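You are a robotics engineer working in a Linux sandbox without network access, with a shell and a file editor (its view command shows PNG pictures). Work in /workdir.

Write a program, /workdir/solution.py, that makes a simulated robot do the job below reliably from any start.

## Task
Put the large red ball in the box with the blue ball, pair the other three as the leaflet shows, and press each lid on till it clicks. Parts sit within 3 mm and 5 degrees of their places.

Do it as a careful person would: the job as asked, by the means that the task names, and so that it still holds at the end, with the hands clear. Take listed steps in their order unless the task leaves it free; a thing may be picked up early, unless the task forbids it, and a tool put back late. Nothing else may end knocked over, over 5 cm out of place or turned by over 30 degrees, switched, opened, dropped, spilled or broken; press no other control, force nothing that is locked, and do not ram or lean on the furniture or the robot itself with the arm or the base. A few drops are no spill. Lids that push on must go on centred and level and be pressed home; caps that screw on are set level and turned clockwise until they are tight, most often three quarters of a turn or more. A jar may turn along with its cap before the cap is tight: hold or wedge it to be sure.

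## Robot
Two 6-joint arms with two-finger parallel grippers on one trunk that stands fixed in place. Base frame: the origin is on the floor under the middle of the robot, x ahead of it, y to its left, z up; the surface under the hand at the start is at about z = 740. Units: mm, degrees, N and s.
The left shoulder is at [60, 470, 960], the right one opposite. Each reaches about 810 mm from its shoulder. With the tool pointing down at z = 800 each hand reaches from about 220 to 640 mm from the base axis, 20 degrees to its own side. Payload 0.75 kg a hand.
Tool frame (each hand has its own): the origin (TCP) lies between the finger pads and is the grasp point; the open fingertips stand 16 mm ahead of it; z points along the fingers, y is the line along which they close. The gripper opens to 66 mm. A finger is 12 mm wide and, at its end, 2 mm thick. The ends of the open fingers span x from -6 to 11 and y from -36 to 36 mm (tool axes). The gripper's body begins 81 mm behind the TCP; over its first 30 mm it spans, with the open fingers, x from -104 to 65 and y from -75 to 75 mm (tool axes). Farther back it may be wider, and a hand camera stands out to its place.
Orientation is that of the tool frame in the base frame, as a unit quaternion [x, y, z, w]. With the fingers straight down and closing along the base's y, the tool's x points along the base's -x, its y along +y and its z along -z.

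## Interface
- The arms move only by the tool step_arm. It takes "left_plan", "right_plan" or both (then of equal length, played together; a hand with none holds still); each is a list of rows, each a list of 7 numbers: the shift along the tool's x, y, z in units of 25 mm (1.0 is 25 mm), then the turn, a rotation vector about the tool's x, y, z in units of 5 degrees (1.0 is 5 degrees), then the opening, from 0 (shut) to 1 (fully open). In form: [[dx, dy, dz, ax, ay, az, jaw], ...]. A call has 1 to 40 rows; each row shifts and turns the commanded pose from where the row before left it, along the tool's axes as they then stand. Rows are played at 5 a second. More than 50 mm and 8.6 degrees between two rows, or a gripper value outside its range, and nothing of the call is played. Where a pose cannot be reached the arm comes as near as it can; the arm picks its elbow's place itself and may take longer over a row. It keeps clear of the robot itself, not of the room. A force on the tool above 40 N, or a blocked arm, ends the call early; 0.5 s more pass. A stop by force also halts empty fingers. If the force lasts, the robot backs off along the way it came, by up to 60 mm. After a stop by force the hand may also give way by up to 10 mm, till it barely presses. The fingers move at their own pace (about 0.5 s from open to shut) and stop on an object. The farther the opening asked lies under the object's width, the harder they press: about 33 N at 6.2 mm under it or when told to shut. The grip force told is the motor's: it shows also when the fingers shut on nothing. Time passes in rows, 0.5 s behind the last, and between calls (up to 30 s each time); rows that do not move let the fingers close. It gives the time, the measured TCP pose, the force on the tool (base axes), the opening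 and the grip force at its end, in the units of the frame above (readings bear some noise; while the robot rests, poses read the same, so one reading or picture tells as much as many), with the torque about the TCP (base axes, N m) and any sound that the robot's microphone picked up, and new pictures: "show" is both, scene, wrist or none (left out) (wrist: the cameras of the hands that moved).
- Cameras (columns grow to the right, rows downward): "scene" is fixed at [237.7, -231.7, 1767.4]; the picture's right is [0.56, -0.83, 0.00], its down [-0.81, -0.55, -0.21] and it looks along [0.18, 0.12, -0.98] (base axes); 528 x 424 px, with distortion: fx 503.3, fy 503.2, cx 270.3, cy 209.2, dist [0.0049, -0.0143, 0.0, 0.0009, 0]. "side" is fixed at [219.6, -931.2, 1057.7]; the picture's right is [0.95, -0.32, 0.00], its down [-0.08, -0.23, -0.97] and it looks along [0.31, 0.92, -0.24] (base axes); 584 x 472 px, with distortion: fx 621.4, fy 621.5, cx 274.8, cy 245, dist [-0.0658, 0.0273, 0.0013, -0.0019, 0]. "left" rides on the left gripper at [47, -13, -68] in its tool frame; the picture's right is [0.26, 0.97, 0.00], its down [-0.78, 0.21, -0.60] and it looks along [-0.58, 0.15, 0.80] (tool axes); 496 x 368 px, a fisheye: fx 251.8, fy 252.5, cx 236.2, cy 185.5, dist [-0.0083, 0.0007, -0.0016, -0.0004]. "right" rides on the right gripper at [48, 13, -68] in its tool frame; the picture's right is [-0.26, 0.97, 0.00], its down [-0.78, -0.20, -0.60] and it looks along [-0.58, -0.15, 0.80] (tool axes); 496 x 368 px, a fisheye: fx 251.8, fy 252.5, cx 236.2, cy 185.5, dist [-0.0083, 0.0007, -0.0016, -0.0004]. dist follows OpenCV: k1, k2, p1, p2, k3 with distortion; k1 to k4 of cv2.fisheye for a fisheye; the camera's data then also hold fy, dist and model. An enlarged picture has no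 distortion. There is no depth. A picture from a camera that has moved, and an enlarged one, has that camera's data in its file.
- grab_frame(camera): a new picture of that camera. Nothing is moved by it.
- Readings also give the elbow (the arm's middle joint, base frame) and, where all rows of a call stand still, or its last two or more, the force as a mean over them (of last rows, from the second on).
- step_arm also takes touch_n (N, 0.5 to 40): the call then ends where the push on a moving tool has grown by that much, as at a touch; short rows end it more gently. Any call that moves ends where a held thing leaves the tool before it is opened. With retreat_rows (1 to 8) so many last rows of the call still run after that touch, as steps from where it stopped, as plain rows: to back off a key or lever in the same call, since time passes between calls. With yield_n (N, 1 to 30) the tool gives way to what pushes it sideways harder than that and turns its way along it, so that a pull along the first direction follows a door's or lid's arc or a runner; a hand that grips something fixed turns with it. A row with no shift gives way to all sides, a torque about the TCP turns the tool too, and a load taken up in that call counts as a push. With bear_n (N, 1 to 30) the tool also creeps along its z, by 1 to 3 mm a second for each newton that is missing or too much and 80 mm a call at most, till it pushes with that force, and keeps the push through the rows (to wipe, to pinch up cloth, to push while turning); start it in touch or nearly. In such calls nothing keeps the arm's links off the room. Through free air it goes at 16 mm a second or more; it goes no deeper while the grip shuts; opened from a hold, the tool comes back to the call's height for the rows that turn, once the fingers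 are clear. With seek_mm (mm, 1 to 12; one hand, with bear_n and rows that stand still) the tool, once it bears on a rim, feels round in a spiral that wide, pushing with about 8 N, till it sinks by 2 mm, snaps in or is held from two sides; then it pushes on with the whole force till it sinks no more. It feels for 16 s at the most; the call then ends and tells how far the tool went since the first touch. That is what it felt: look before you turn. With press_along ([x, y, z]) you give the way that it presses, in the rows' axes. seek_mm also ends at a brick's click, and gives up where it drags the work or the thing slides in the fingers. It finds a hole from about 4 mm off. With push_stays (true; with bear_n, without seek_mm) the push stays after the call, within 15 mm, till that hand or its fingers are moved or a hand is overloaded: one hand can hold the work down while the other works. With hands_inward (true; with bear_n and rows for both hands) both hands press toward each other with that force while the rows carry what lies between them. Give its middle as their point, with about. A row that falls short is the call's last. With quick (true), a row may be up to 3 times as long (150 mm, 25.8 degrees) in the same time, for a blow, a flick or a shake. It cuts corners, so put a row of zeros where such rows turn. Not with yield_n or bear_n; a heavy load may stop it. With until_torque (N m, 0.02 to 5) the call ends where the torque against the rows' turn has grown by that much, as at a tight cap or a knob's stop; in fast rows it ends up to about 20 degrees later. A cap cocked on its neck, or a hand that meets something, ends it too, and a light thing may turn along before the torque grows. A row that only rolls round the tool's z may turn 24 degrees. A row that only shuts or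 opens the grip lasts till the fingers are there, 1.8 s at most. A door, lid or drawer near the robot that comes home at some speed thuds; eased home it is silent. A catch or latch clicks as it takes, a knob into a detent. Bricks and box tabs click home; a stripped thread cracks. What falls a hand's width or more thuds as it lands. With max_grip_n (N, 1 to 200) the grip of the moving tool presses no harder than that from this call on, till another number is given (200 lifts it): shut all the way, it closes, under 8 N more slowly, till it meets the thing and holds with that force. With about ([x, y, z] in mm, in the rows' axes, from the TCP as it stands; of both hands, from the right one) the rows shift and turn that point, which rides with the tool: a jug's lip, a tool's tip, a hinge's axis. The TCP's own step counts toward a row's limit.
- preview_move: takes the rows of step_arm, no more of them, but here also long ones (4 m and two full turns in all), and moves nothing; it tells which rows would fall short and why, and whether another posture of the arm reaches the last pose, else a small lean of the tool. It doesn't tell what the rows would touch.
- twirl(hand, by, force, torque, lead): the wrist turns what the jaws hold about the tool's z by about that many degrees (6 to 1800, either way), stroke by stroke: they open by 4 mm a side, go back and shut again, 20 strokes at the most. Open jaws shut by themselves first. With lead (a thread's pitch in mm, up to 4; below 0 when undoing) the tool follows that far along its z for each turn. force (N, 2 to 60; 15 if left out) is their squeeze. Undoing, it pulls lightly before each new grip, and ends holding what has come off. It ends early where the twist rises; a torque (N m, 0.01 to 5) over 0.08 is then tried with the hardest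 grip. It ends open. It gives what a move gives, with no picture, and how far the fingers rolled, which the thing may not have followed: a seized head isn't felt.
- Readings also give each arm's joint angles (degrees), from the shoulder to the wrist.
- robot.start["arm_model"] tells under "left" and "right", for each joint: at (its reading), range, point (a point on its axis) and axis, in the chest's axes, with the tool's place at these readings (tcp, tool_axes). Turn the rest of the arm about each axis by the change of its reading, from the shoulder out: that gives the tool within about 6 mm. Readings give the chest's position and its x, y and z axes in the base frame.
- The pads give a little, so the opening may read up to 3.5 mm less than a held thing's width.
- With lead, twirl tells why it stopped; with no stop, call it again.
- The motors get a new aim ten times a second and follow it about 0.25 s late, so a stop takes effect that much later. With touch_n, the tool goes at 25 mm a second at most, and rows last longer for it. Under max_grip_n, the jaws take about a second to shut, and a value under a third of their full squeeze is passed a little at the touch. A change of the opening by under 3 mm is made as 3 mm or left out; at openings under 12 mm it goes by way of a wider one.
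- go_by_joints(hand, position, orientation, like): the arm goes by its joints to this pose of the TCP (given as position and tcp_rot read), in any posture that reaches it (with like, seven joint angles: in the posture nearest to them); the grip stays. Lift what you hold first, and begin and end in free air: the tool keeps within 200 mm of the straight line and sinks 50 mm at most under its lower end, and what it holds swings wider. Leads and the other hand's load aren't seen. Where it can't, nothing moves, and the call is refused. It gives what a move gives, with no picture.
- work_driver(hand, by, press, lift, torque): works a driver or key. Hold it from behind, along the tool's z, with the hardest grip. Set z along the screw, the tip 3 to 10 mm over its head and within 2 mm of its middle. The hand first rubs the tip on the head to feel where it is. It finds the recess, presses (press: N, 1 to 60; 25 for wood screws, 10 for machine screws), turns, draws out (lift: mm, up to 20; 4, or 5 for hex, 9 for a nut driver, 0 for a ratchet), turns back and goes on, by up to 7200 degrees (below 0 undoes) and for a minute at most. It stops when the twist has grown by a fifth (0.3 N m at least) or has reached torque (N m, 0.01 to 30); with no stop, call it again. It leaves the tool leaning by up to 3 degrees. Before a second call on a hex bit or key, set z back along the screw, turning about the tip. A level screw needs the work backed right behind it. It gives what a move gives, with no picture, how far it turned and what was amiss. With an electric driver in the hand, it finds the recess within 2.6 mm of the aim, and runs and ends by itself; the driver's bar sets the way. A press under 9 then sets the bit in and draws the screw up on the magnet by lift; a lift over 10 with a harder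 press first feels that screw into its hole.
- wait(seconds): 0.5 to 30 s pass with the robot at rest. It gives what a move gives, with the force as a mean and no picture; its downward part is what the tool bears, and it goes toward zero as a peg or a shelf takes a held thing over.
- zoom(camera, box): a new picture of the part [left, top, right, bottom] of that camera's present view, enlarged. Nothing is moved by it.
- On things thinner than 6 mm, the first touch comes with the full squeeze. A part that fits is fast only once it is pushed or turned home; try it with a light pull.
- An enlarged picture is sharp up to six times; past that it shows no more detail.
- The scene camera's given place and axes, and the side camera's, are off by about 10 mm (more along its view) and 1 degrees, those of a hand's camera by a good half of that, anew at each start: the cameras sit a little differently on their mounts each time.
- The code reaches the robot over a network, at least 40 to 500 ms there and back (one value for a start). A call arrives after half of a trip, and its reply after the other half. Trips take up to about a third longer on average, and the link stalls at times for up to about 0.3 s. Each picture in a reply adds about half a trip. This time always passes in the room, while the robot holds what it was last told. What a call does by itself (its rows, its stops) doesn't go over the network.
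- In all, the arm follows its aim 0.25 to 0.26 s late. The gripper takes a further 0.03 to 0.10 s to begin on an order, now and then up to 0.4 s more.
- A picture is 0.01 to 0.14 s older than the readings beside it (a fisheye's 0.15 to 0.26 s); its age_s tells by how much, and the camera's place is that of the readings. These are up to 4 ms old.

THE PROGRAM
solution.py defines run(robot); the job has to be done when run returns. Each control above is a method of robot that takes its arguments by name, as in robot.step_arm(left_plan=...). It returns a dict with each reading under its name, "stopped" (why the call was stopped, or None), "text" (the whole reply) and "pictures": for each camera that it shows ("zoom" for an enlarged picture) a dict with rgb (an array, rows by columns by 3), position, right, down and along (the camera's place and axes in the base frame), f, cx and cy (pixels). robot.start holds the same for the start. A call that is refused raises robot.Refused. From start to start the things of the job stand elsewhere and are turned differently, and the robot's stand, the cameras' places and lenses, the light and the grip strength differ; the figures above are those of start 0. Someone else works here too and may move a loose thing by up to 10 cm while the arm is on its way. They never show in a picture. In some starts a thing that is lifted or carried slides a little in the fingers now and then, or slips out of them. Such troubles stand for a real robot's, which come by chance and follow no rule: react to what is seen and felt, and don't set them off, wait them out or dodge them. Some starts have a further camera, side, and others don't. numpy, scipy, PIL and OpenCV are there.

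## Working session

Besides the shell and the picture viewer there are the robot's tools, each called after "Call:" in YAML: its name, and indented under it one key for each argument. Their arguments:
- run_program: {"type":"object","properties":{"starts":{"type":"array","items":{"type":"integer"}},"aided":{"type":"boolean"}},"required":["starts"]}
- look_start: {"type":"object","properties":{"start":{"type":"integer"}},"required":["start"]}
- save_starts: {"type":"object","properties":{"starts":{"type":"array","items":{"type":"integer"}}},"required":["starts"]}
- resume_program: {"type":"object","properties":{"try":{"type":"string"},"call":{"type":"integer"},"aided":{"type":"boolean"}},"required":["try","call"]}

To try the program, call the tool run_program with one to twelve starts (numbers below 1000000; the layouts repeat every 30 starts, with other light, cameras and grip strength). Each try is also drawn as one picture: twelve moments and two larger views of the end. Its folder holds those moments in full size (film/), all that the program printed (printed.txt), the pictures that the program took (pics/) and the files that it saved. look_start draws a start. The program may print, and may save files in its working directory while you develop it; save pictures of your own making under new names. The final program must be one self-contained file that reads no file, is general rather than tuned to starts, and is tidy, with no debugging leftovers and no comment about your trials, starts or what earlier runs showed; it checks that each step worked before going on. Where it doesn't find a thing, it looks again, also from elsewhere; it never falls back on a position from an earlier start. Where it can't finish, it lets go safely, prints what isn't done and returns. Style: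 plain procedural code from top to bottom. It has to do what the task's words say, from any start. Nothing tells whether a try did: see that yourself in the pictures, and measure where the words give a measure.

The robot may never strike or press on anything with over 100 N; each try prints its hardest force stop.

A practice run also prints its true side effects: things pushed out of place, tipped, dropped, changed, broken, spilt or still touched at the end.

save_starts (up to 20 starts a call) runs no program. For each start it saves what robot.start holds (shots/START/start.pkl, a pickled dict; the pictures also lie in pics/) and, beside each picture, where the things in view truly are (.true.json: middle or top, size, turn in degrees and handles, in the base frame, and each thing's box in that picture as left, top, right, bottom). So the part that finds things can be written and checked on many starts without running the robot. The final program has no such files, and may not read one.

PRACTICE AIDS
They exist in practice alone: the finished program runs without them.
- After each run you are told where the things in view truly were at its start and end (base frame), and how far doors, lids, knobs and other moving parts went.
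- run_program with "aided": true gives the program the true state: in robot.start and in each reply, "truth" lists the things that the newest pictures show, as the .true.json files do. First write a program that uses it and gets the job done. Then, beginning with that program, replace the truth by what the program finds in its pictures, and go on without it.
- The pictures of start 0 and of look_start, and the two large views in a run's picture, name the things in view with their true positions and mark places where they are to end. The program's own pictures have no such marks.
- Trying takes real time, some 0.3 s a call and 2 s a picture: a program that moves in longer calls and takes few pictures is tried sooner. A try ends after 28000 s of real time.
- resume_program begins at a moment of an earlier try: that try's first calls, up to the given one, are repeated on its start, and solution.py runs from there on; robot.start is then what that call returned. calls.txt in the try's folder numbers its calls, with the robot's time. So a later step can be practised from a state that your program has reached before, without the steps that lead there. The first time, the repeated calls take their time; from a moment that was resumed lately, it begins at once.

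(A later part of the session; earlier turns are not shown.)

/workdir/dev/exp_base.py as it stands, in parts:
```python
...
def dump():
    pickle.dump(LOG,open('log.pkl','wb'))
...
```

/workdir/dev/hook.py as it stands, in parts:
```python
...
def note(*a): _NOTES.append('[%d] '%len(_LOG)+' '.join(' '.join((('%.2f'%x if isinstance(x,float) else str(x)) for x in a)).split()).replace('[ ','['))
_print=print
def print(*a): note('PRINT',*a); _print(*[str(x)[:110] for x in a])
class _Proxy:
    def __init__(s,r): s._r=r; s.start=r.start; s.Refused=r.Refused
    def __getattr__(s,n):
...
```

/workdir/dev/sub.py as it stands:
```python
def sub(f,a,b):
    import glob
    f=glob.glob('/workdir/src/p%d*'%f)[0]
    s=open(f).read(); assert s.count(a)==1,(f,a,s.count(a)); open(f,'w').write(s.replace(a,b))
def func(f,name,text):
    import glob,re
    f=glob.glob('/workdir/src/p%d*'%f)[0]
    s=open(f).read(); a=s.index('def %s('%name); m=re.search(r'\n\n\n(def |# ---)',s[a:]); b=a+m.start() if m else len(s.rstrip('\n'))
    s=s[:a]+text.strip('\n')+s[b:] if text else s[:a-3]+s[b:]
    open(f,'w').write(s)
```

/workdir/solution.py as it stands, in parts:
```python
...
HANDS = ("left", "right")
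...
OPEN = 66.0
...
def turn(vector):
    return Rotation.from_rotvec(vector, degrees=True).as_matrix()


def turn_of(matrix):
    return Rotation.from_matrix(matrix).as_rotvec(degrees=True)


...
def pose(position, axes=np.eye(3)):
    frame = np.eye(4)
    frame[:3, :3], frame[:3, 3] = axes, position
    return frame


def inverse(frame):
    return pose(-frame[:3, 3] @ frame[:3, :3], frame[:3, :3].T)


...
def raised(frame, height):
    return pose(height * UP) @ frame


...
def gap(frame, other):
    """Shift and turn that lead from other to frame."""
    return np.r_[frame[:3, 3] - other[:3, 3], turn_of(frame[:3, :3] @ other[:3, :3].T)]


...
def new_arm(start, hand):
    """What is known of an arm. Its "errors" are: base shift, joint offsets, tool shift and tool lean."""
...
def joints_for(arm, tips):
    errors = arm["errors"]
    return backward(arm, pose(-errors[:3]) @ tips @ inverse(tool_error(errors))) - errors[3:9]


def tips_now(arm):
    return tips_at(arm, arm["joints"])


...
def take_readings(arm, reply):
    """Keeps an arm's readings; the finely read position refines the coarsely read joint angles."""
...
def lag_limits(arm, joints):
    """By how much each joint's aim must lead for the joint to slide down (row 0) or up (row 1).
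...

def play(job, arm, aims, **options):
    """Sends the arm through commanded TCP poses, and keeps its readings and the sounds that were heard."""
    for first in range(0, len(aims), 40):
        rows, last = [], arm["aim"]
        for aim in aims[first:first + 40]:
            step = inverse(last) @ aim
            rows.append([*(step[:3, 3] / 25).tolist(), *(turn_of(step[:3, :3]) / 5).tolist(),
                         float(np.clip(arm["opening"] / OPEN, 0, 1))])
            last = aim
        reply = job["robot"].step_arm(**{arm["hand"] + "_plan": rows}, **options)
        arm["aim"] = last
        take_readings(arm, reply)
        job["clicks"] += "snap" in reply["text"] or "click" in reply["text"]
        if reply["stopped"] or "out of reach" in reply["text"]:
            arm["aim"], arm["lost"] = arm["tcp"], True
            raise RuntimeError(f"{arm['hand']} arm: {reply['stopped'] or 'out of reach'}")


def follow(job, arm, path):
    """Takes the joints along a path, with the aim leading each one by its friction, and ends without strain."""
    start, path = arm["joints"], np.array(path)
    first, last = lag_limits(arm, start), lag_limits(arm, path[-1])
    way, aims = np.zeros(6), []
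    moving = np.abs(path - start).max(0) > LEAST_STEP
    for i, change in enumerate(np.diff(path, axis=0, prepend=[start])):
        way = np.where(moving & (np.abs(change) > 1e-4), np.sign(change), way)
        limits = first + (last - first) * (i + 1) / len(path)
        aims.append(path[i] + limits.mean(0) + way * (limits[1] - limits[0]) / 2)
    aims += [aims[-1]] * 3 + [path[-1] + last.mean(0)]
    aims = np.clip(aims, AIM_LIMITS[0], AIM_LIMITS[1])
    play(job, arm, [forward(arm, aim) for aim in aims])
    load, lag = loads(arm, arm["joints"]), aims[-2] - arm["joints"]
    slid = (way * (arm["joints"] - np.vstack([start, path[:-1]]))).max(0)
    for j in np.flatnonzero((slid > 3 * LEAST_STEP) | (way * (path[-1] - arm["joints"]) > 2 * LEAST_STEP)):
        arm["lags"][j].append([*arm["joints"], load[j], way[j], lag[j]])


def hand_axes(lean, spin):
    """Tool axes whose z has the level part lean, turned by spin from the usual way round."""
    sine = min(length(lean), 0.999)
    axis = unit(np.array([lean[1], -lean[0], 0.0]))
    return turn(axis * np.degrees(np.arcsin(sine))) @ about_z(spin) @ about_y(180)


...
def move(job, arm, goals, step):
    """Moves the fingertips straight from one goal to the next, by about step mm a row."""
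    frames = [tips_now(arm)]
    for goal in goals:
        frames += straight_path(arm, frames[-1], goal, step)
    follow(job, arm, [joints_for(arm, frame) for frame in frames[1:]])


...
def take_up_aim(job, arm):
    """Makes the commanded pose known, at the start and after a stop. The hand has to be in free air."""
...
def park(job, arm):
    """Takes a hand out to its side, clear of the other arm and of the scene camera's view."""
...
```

```bash
cd /workdir && python3 - <<'E'
import sys; sys.path.insert(0,'dev')
from sub import *
func(4,'play','''
def play(job, arm, aims, **options):
    """Sends the arm through commanded TCP poses, and keeps its readings and the sounds that were heard.

    The arm takes shifts to a tenth of a mm and turns to a hundredth of a degree; each row makes up for the last.
    """
    for begin in range(0, len(aims), 40):
        rows, last = [], arm["aim"]
        for aim in aims[begin:begin + 40]:
            step = inverse(last) @ aim
            shift, angles = step[:3, 3].round(1), turn_of(step[:3, :3]).round(2)
            rows.append([*(shift / 25).tolist(), *(angles / 5).tolist(), float(np.clip(arm["opening"] / OPEN, 0, 1))])
            last = last @ pose(shift, turn(angles))
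        reply = job["robot"].step_arm(**{arm["hand"] + "_plan": rows}, **options)
        arm["aim"] = last
        take_readings(arm, reply)
        job["clicks"] += "snap" in reply["text"] or "click" in reply["text"]
        if reply["stopped"] or "out of reach" in reply["text"]:
            arm["aim"], arm["lost"] = arm["tcp"], True
            raise RuntimeError(f"{arm['hand']} arm: {reply['stopped'] or 'out of reach'}")
''')
sub(4,'first, last = lag_limits(arm, start), lag_limits(arm, path[-1])','early, last = lag_limits(arm, start), lag_limits(arm, path[-1])')
sub(4,'limits = first + (last - first) *','limits = early + (last - early) *')
E
cat > dev/e4.py <<'E'

def run(robot):
    import pickle
    job=dict(robot=robot,clicks=0,covered=set(),arms={h:new_arm(robot.start,h) for h in HANDS})
    for arm in job['arms'].values(): take_up_aim(job,arm); park(job,arm)
    rng=np.random.default_rng(0); D=[]
    def mv(kind,arm,G,step):
        q=arm['joints']; move(job,arm,[G],step); D.append(dict(kind=kind,hand=arm['hand'],n=len(_LOG),q0=q,goal=joints_for(arm,G),q=arm['joints'],miss=gap(tips_now(arm),G)))
    for hand,s in (('right',-1),('left',1)):
        arm=job['arms'][hand]
        for P,lean,spin in (([350,200*s,830],[0,0],0),([490,100*s,830],[.1,0],-170*s),([440,0,830],[.3,0],0),([520,180*s,830],[.3,0],-170*s)):
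            G=pose(P,hand_axes(lean,spin)); mv('far',arm,raised(G,30),30); mv('down30',arm,G,8)
            for i in range(5): mv('small',arm,pose(rng.normal(size=3)*1.2)@G,2)
            for i in range(3): mv('up',arm,raised(G,11),2); mv('down',arm,G,1.5)
        park(job,arm)
    pickle.dump(D,open('D.pkl','wb'))
    for k in ('far','down30','small','up','down'):
        M=np.array([d['miss'] for d in D if d['kind']==k]); note(k,(M.mean(0)*100).round(),(M.std(0)*100).round())
E
cat src/p*.py dev/e4.py dev/hook.py > solution.py
```

```text
(no output)
```

Call:
run_program:
  starts: [0,17,24]
  aided: true

```text
start 0: the program ran to its end; ended at 355 s after 114 calls; force stops 0; side effects: none; picture: runs/022_start0/film.png
truly, at the start (base frame, mm): sample box middle [485.0, 30.0, 759.0], turned -90.0 degrees; large ball middle [502.0, 30.0, 763.0], turned -90.0 degrees; sample box middle [485.0, -50.0, 759.0], turned -90.0 degrees; large ball middle [502.0, -50.0, 763.0], turned -90.0 degrees; sample box middle [485.0, -130.0, 759.0], turned -90.0 degrees; large ball middle [502.0, -130.0, 763.0], turned -90.0 degrees; sample box middle [485.0, -210.0, 759.0], turned -90.0 degrees; large ball middle [502.0, -210.0, 763.0], turned -90.0 degrees; large ball middle [326.0, -252.0, 751.0], turned 107.0 degrees; large ball middle [266.0, -34.0, 751.0], turned -162.0 degrees; large ball middle [393.0, -124.0, 751.0], turned -92.0 degrees; large ball middle [416.0, 63.0, 759.0], turned 115.0 degrees; box lid middle [492.0, 176.0, 749.0], turned -94.0 degrees; box lid middle [320.0, -156.0, 749.0], turned -69.0 degrees; box lid middle [413.0, -344.0, 749.0], turned 77.0 degrees; box lid middle [529.0, -318.0, 749.0], turned 5.0 degrees
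truly, at the end (base frame, mm): sample box middle [485.0, 30.0, 759.0], turned -90.0 degrees; large ball middle [502.0, 30.0, 763.0], turned -90.0 degrees; sample box middle [485.0, -50.0, 759.0], turned -90.0 degrees; large ball middle [502.0, -50.0, 763.0], turned -90.0 degrees; sample box middle [485.0, -130.0, 759.0], turned -90.0 degrees; large ball middle [502.0, -130.0, 763.0], turned -90.0 degrees; sample box middle [485.0, -210.0, 759.0], turned -90.0 degrees; large ball middle [502.0, -210.0, 763.0], turned -90.0 degrees; large ball middle [326.0, -252.0, 751.0], turned 107.0 degrees; large ball middle [266.0, -34.0, 751.0], turned -162.0 degrees; large ball middle [393.0, -124.0, 751.0], turned -92.0 degrees; large ball middle [416.0, 63.0, 759.0], turned 115.0 degrees; box lid middle [492.0, 176.0, 749.0], turned -94.0 degrees; box lid middle [320.0, -156.0, 749.0], turned -69.0 degrees; box lid middle [413.0, -344.0, 749.0], turned 77.0 degrees; box lid middle [529.0, -318.0, 749.0], turned 5.0 degrees

start 17: the program ran to its end; ended at 382 s after 114 calls; force stops 0; side effects: none; picture: runs/022_start17/film.png
truly, at the start (base frame, mm): sample box middle [485.0, 80.0, 759.0], turned -90.0 degrees; large ball middle [502.0, 80.0, 763.0], turned -90.0 degrees; sample box middle [485.0, 0.0, 759.0], turned -90.0 degrees; large ball middle [502.0, 0.0, 763.0], turned -90.0 degrees; sample box middle [485.0, -80.0, 759.0], turned -90.0 degrees; large ball middle [502.0, -80.0, 763.0], turned -90.0 degrees; sample box middle [485.0, -160.0, 759.0], turned -90.0 degrees; large ball middle [502.0, -160.0, 763.0], turned -90.0 degrees; large ball middle [591.0, -185.0, 751.0], turned -156.0 degrees; large ball middle [373.0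, 221.0, 751.0], turned 133.0 degrees; large ball middle [302.0, 260.0, 751.0], turned 177.0 degrees; large ball middle [565.0, 75.0, 751.0], turned -48.0 degrees; box lid middle [578.0, -30.0, 749.0], turned -159.0 degrees; box lid middle [332.0, -74.0, 749.0], turned 12.0 degrees; box lid middle [379.0, -252.0, 749.0], turned 3.0 degrees; box lid middle [610.0, -321.0, 749.0], turned -110.0 degrees
truly, at the end (base frame, mm): sample box middle [485.0, 80.0, 759.0], turned -90.0 degrees; large ball middle [502.0, 80.0, 763.0], turned -90.0 degrees; sample box middle [485.0, 0.0, 759.0], turned -90.0 degrees; large ball middle [502.0, 0.0, 763.0], turned -90.0 degrees; sample box middle [485.0, -80.0, 759.0], turned -90.0 degrees; large ball middle [502.0, -80.0, 763.0], turned -90.0 degrees; sample box middle [485.0, -160.0, 759.0], turned -90.0 degrees; large ball middle [502.0, -160.0, 763.0], turned -90.0 degrees; large ball middle [591.0, -185.0, 751.0], turned -156.0 degrees; large ball middle [373.0, 221.0, 751.0], turned 133.0 degrees; large ball middle [302.0, 260.0, 751.0], turned 177.0 degrees; large ball middle [565.0, 75.0, 751.0], turned -48.0 degrees; box lid middle [578.0, -30.0, 749.0], turned -159.0 degrees; box lid middle [332.0, -74.0, 749.0], turned 12.0 degrees; box lid middle [379.0, -252.0, 749.0], turned 3.0 degrees; box lid middle [610.0, -321.0, 749.0], turned -110.0 degrees

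start 24: the program ran to its end; ended at 375 s after 114 calls; force stops 0; side effects: none; picture: runs/022_start24/film.png
truly, at the start (base frame, mm): sample box middle [535.0, 180.0, 759.0], turned -90.0 degrees; large ball middle [552.0, 180.0, 763.0], turned -90.0 degrees; sample box middle [535.0, 100.0, 759.0], turned -90.0 degrees; large ball middle [552.0, 100.0, 763.0], turned -90.0 degrees; sample box middle [535.0, 20.0, 759.0], turned -90.0 degrees; large ball middle [552.0, 20.0, 763.0], turned -90.0 degrees; sample box middle [535.0, -60.0, 759.0], turned -90.0 degrees; large ball middle [552.0, -60.0, 763.0], turned -90.0 degrees; large ball middle [439.0, 170.0, 751.0], turned 7.0 degrees; large ball middle [411.0, 330.0, 751.0], turned -80.0 degrees; large ball middle [490.0, 265.0, 751.0], turned 56.0 degrees; large ball middle [481.0, 381.0, 751.0], turned -79.0 degrees; box lid middle [403.0, 15.0, 749.0], turned -72.0 degrees; box lid middle [421.0, -102.0, 749.0], turned -5.0 degrees; box lid middle [715.0, -180.0, 749.0], turned 77.0 degrees; box lid middle [508.0, -198.0, 749.0], turned -93.0 degrees
truly, at the end (base frame, mm): sample box middle [535.0, 180.0, 759.0], turned -90.0 degrees; large ball middle [552.0, 180.0, 763.0], turned -90.0 degrees; sample box middle [535.0, 100.0, 759.0], turned -90.0 degrees; large ball middle [552.0, 100.0, 763.0], turned -90.0 degrees; sample box middle [535.0, 20.0, 759.0], turned -90.0 degrees; large ball middle [552.0, 20.0, 763.0], turned -90.0 degrees; sample box middle [535.0, -60.0, 759.0], turned -90.0 degrees; large ball middle [552.0, -60.0, 763.0], turned -90.0 degrees; large ball middle [439.0, 170.0, 751.0], turned 7.0 degrees; large ball middle [411.0, 330.0, 751.0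], turned -80.0 degrees; large ball middle [490.0, 265.0, 751.0], turned 56.0 degrees; large ball middle [481.0, 381.0, 751.0], turned -79.0 degrees; box lid middle [403.0, 15.0, 749.0], turned -72.0 degrees; box lid middle [421.0, -102.0, 749.0], turned -5.0 degrees; box lid middle [715.0, -180.0, 749.0], turned 77.0 degrees; box lid middle [508.0, -198.0, 749.0], turned -93.0 degrees
```

```bash
cd /workdir && grep -hv moved runs/022_start*/notes.txt
```

```text
[114] far [29. 39. 53. 2. -6. -6.] [75. 51. 104. 11. 13. 15.]
[114] down30 [56. -36. 44. -14. -8. -5.] [82. 51. 93. 11. 13. 20.]
[114] small [20. 27. -8. 2. -2. 5.] [83. 89. 110. 17. 17. 14.]
[114] up [38. 4. -41. 0. -10. -1.] [100. 73. 181. 14. 22. 20.]
[114] down [-54. -7. -30. -5. 10. -3.] [49. 63. 165. 16. 10. 13.]
[114] cpu 0.83
[114] far [66. -58. 134. -6. -9. 6.] [124. 63. 81. 12. 24. 14.]
[114] down30 [-10. 54. 67. 4. -10. -5.] [50. 63. 53. 13. 16. 15.]
[114] small [14. 9. -9. 1. -2. -3.] [102. 90. 157. 17. 15. 14.]
[114] up [7. -35. -71. -2. 2. -5.] [87. 74. 184. 18. 16. 19.]
[114] down [-22. -13. -19. -0. 5. -1.] [86. 96. 103. 16. 14. 15.]
[114] cpu 0.84
[114] far [46. 9. 27. 1. -2. 0.] [45. 60. 108. 15. 13. 12.]
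[114] down30 [-17. -5. 28. 0. -5. 3.] [73. 73. 74. 18. 19. 17.]
[114] small [0. 15. -14. 4. -3. 0.] [83. 104. 81. 18. 16. 14.]
[114] up [19. 13. -22. 5. -5. 5.] [73. 61. 149. 18. 15. 14.]
[114] down [-17. -15. 24. 0. 6. -0.] [79. 52. 112. 13. 12. 13.]
[114] cpu 0.83
```

```bash
cd /workdir && ls && ls src dev && wc -l src/* && cat src/p1*
```

```text
__pycache__
dev
pics
runs
shots
solution.py
src
start0
tmp
dev:
a1.py
a2.py
a3.py
a4.py
a5.py
a6.py
build.sh
cache.py
e0.py
e1.py
e2.py
e3.py
e4.py
exp_base.py
f1.py
g1.py
g2.py
geo.py
hook.py
j1.py
j2.py
j3.py
j4.py
lib.py
mont.py
moves.py
plan1.py
plan2.py
s1.py
s2.py
s3.py
show.py
showb.py
sub.py
tr.py
truth.py

src:
p1_geometry.py
p2_edges.py
p3_finding.py
p4_arms.py
p5_planning.py
p6_job.py
  212 src/p1_geometry.py
  195 src/p2_edges.py
  220 src/p3_finding.py
  322 src/p4_arms.py
  167 src/p5_planning.py
  362 src/p6_job.py
 1478 total
"""Pairs the loose balls with those in the sample boxes and presses the four lids on."""
import cv2
import numpy as np
from scipy.optimize import linear_sum_assignment
from scipy.spatial.transform import Rotation

# The leaflet's steps in their order: (loose ball, the boxed ball that it joins).
PAIRS = (("red", "blue"), ("yellow", "green"), ("white", "orange"), ("pink", "black"))
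HANDS = ("left", "right")
SIDE = {"left": 1, "right": -1}

# Sizes in mm. Heights on the rack are counted from the table.
TABLE = 740.0
BALL = 11.0
BOX_Y = (120.0, 40.0, -40.0, -120.0)
SEAT_X, SEAT_Z = 17.0, 23.0
SHOULDER_Z, RIM_Z = 22.0, 30.0
LID = np.array([37.0, 24.0, 9.4])
LEAFLET_HALF, LEAFLET_SLOPE = 205.0, 62.0
UP = np.array([0.0, 0.0, 1.0])

# The arms: widest opening, the frame between the fingertips, and figures for the six joints in degrees.
OPEN = 66.0
TIPS = np.array([[1, 0, 0, 3.3], [0, 1, 0, 0], [0, 0, 1, 16], [0, 0, 0, 1]])
KINK = np.array([0, 11.25, -11.25, 0, 0, 0])
GIVE = np.array([0.3, 0.22, 0.3, 0.7, 0.7, 0.7])
SAG = np.array([0, -0.14, -0.2, -0.7, -0.7, 0])
DRAG = np.array([0.22, 0.15, 0.15, 0.15, 0.15, 0.4])
DRAG_PER_LOAD = np.array([0, 0.08, 0.09, 0.1, 0.1, 0])
LEAST_STEP = np.array([0.025, 0.03, 0.06, 0.1, 0.1, 0.2])
AIM_LIMITS = np.array([[-170, -80, 8, -173, 1, -174], [170, 80.8, 160, 173, 125, 174]])
PLAN_LIMITS = np.array([[-150, -50, 14, -115, 8, -169], [150, 80, 150, 115, 118, 169]])
PLAN_EASE = np.array([20, 8, 25, 30, 15, 15])

# Planning: the fingertips' height on their way, and the cost of a pose that is at a limit.
CARRY_Z = TABLE + 62
BALL_OPENING, BALL_DEPTH, LID_OPENING = 33.0, 4.5, 58.0
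AT_LIMIT, DETOUR = 10.0, 5.0

# Tints under white light, each scaled to its largest channel.
TABLE_TINT = np.array([1.0, 0.915, 0.76])
TINTS = {"red": (1, 0.17, 0.15), "yellow": (1, 0.84, 0.2), "white": (1, 0.99, 0.97), "pink": (1, 0.61, 0.76),
         "blue": (0.17, 0.41, 1), "green": (0.16, 1, 0.4), "orange": (1, 0.5, 0.24), "black": (1, 1, 1)}


# ---------------------------------------------------------------- poses

def turn(vector):
    return Rotation.from_rotvec(vector, degrees=True).as_matrix()


def turn_of(matrix):
    return Rotation.from_matrix(matrix).as_rotvec(degrees=True)


def about_y(angle):
    c, s = np.cos(np.radians(angle)), np.sin(np.radians(angle))
    return np.array([[c, 0, s], [0, 1, 0], [-s, 0, c]])


def about_z(angle):
    c, s = np.cos(np.radians(angle)), np.sin(np.radians(angle))
    return np.array([[c, -s, 0], [s, c, 0], [0, 0, 1]])


def pose(position, axes=np.eye(3)):
    frame = np.eye(4)
    frame[:3, :3], frame[:3, 3] = axes, position
    return frame


def inverse(frame):
    return pose(-frame[:3, 3] @ frame[:3, :3], frame[:3, :3].T)


def apply(frame, points):
    return np.asarray(points, float) @ frame[:3, :3].T + frame[:3, 3]


def raised(frame, height):
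    return pose(height * UP) @ frame


def nudge(step, centre):
    """The motion that turns by step[3:] about centre and shifts by step[:3]."""
    axes = turn(step[3:])
    return pose(centre - axes @ centre + step[:3], axes)


def gap(frame, other):
    """Shift and turn that lead from other to frame."""
    return np.r_[frame[:3, 3] - other[:3, 3], turn_of(frame[:3, :3] @ other[:3, :3].T)]


def heading(frame):
    return np.degrees(np.arctan2(frame[1, 0], frame[0, 0]))


def tilt(frame):
    return np.degrees(np.arccos(np.clip(frame[2, 2], -1, 1)))


def unit(vectors):
    return vectors / (np.linalg.norm(vectors, axis=-1, keepdims=True) + 1e-12)


def first(pair):
    return pair[0]


def length(vector):
    return float(np.linalg.norm(vector))


# ---------------------------------------------------------------- cameras

def told_camera(picture):
    axes = np.array([picture["right"], picture["down"], picture["along"]]).T
    return pose(picture["position"], Rotation.from_matrix(axes).as_matrix())


def project(picture, points):
    """Pixels of points that are given in the camera's frame."""
    x, y, z = points[..., 0], points[..., 1], points[..., 2]
    if picture.get("model") == "fisheye":
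        k = picture["dist"]
        radius = np.hypot(x, y) + 1e-9
        angle = np.arctan2(radius, z)
        a2 = np.minimum(angle * angle, 2.5)
        scale = angle * (1 + a2 * (k[0] + a2 * (k[1] + a2 * (k[2] + a2 * k[3])))) / radius
        x, y = x * scale, y * scale
    else:
        z = np.maximum(z, 1.0)
        x, y = x / z, y / z
        if picture.get("dist") is not None:
            k1, k2, p1, p2, k3 = picture["dist"]
            r2 = np.minimum(x * x + y * y, 1.0)
            gain = 1 + r2 * (k1 + r2 * (k2 + r2 * k3))
            x, y = (x * gain + 2 * p1 * x * y + p2 * (r2 + 2 * x * x),
                    y * gain + 2 * p2 * x * y + p1 * (r2 + 2 * y * y))
    return np.stack([picture["cx"] + picture["f"] * x,
                     picture["cy"] + picture.get("fy", picture["f"]) * y], -1)


def rays(picture, pixels):
    """Unit directions in the camera's frame for pixels."""
    focal = np.array([picture["f"], picture.get("fy", picture["f"])])
    pixels = np.asarray(pixels, float)
    flat = (pixels - [picture["cx"], picture["cy"]]) / focal
    for _ in range(6):
        if picture.get("model") == "fisheye":
            angle = np.linalg.norm(flat, axis=-1, keepdims=True)
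            ray = np.concatenate([unit(flat) * np.sin(angle), np.cos(angle)], -1)
        else:
            ray = unit(np.concatenate([flat, np.ones_like(flat[..., :1])], -1))
        flat = flat + (pixels - project(picture, 1000 * ray)) / focal
    return ray


def pixels_of(picture, points):
    return project(picture, apply(inverse(picture["camera"]), points))


def on_level(picture, pixels, height):
    """Where the rays of these pixels meet a level plane."""
    camera = picture["camera"]
    ray = rays(picture, pixels) @ camera[:3, :3].T
    return camera[:3, 3] + ray * ((height - camera[2, 3]) / np.minimum(ray[..., 2:], -1e-3))


def sample(image, pixels):
    """Interpolated values of an image at pixels."""
    flat = np.asarray(pixels, np.float32).reshape(-1, 1, 2)
    parts = [cv2.remap(image, flat[i:i + 30000], None, cv2.INTER_LINEAR, borderMode=cv2.BORDER_REPLICATE)
             for i in range(0, len(flat), 30000)]
    return np.concatenate(parts or [np.zeros(0)]).reshape(np.shape(pixels)[:-1] + image.shape[2:])


def in_view(picture, pixels):
    """Which pixels lie in the picture and are hidden neither by a finger nor by the lens's rim."""
    rows, columns = picture["free"].shape
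    u = np.clip(np.rint(pixels[..., 0]), 0, columns - 1).astype(int)
    v = np.clip(np.rint(pixels[..., 1]), 0, rows - 1).astype(int)
    return picture["free"][v, u]


def disc(radius):
    return cv2.getStructuringElement(cv2.MORPH_ELLIPSE, (2 * int(radius) + 1,) * 2)


def prepared(picture, balance=1.0):
    """Adds the layers that edges are sought in: brightness, warmth, and lack of the lids' tinge."""
    picture = dict(picture)
    rgb = cv2.GaussianBlur(np.asarray(picture["rgb"] * balance, np.float32), (0, 0), 0.6)
    rgb /= np.percentile(rgb.mean(2), 85) + 1e-6
    free = np.zeros(rgb.shape[:2], bool)
    free[3:-3, 3:-3] = True
    if picture.get("model") == "fisheye":
        v, u = np.indices(free.shape)
        free &= np.hypot(u - picture["cx"], v - picture["cy"]) < 1.05 * picture["f"]
    picture.update(colour=rgb, layers=np.dstack([rgb.mean(2), 3 * warmth(rgb), -7 * tinge(rgb)]), free=free,
                   camera=told_camera(picture), balance=balance)
    return picture


def warmth(rgb):
    return (rgb[..., 0] - 0.5 * (rgb[..., 1] + rgb[..., 2])) / (rgb.mean(-1) + 0.1)


def tinge(rgb):
    """The green tinge of the clear lids; tan and grey things have none."""
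    return rgb @ np.float32([-0.72, 1.04, -0.32]) / (np.maximum(rgb.mean(-1), 0.5) + 0.1)
```

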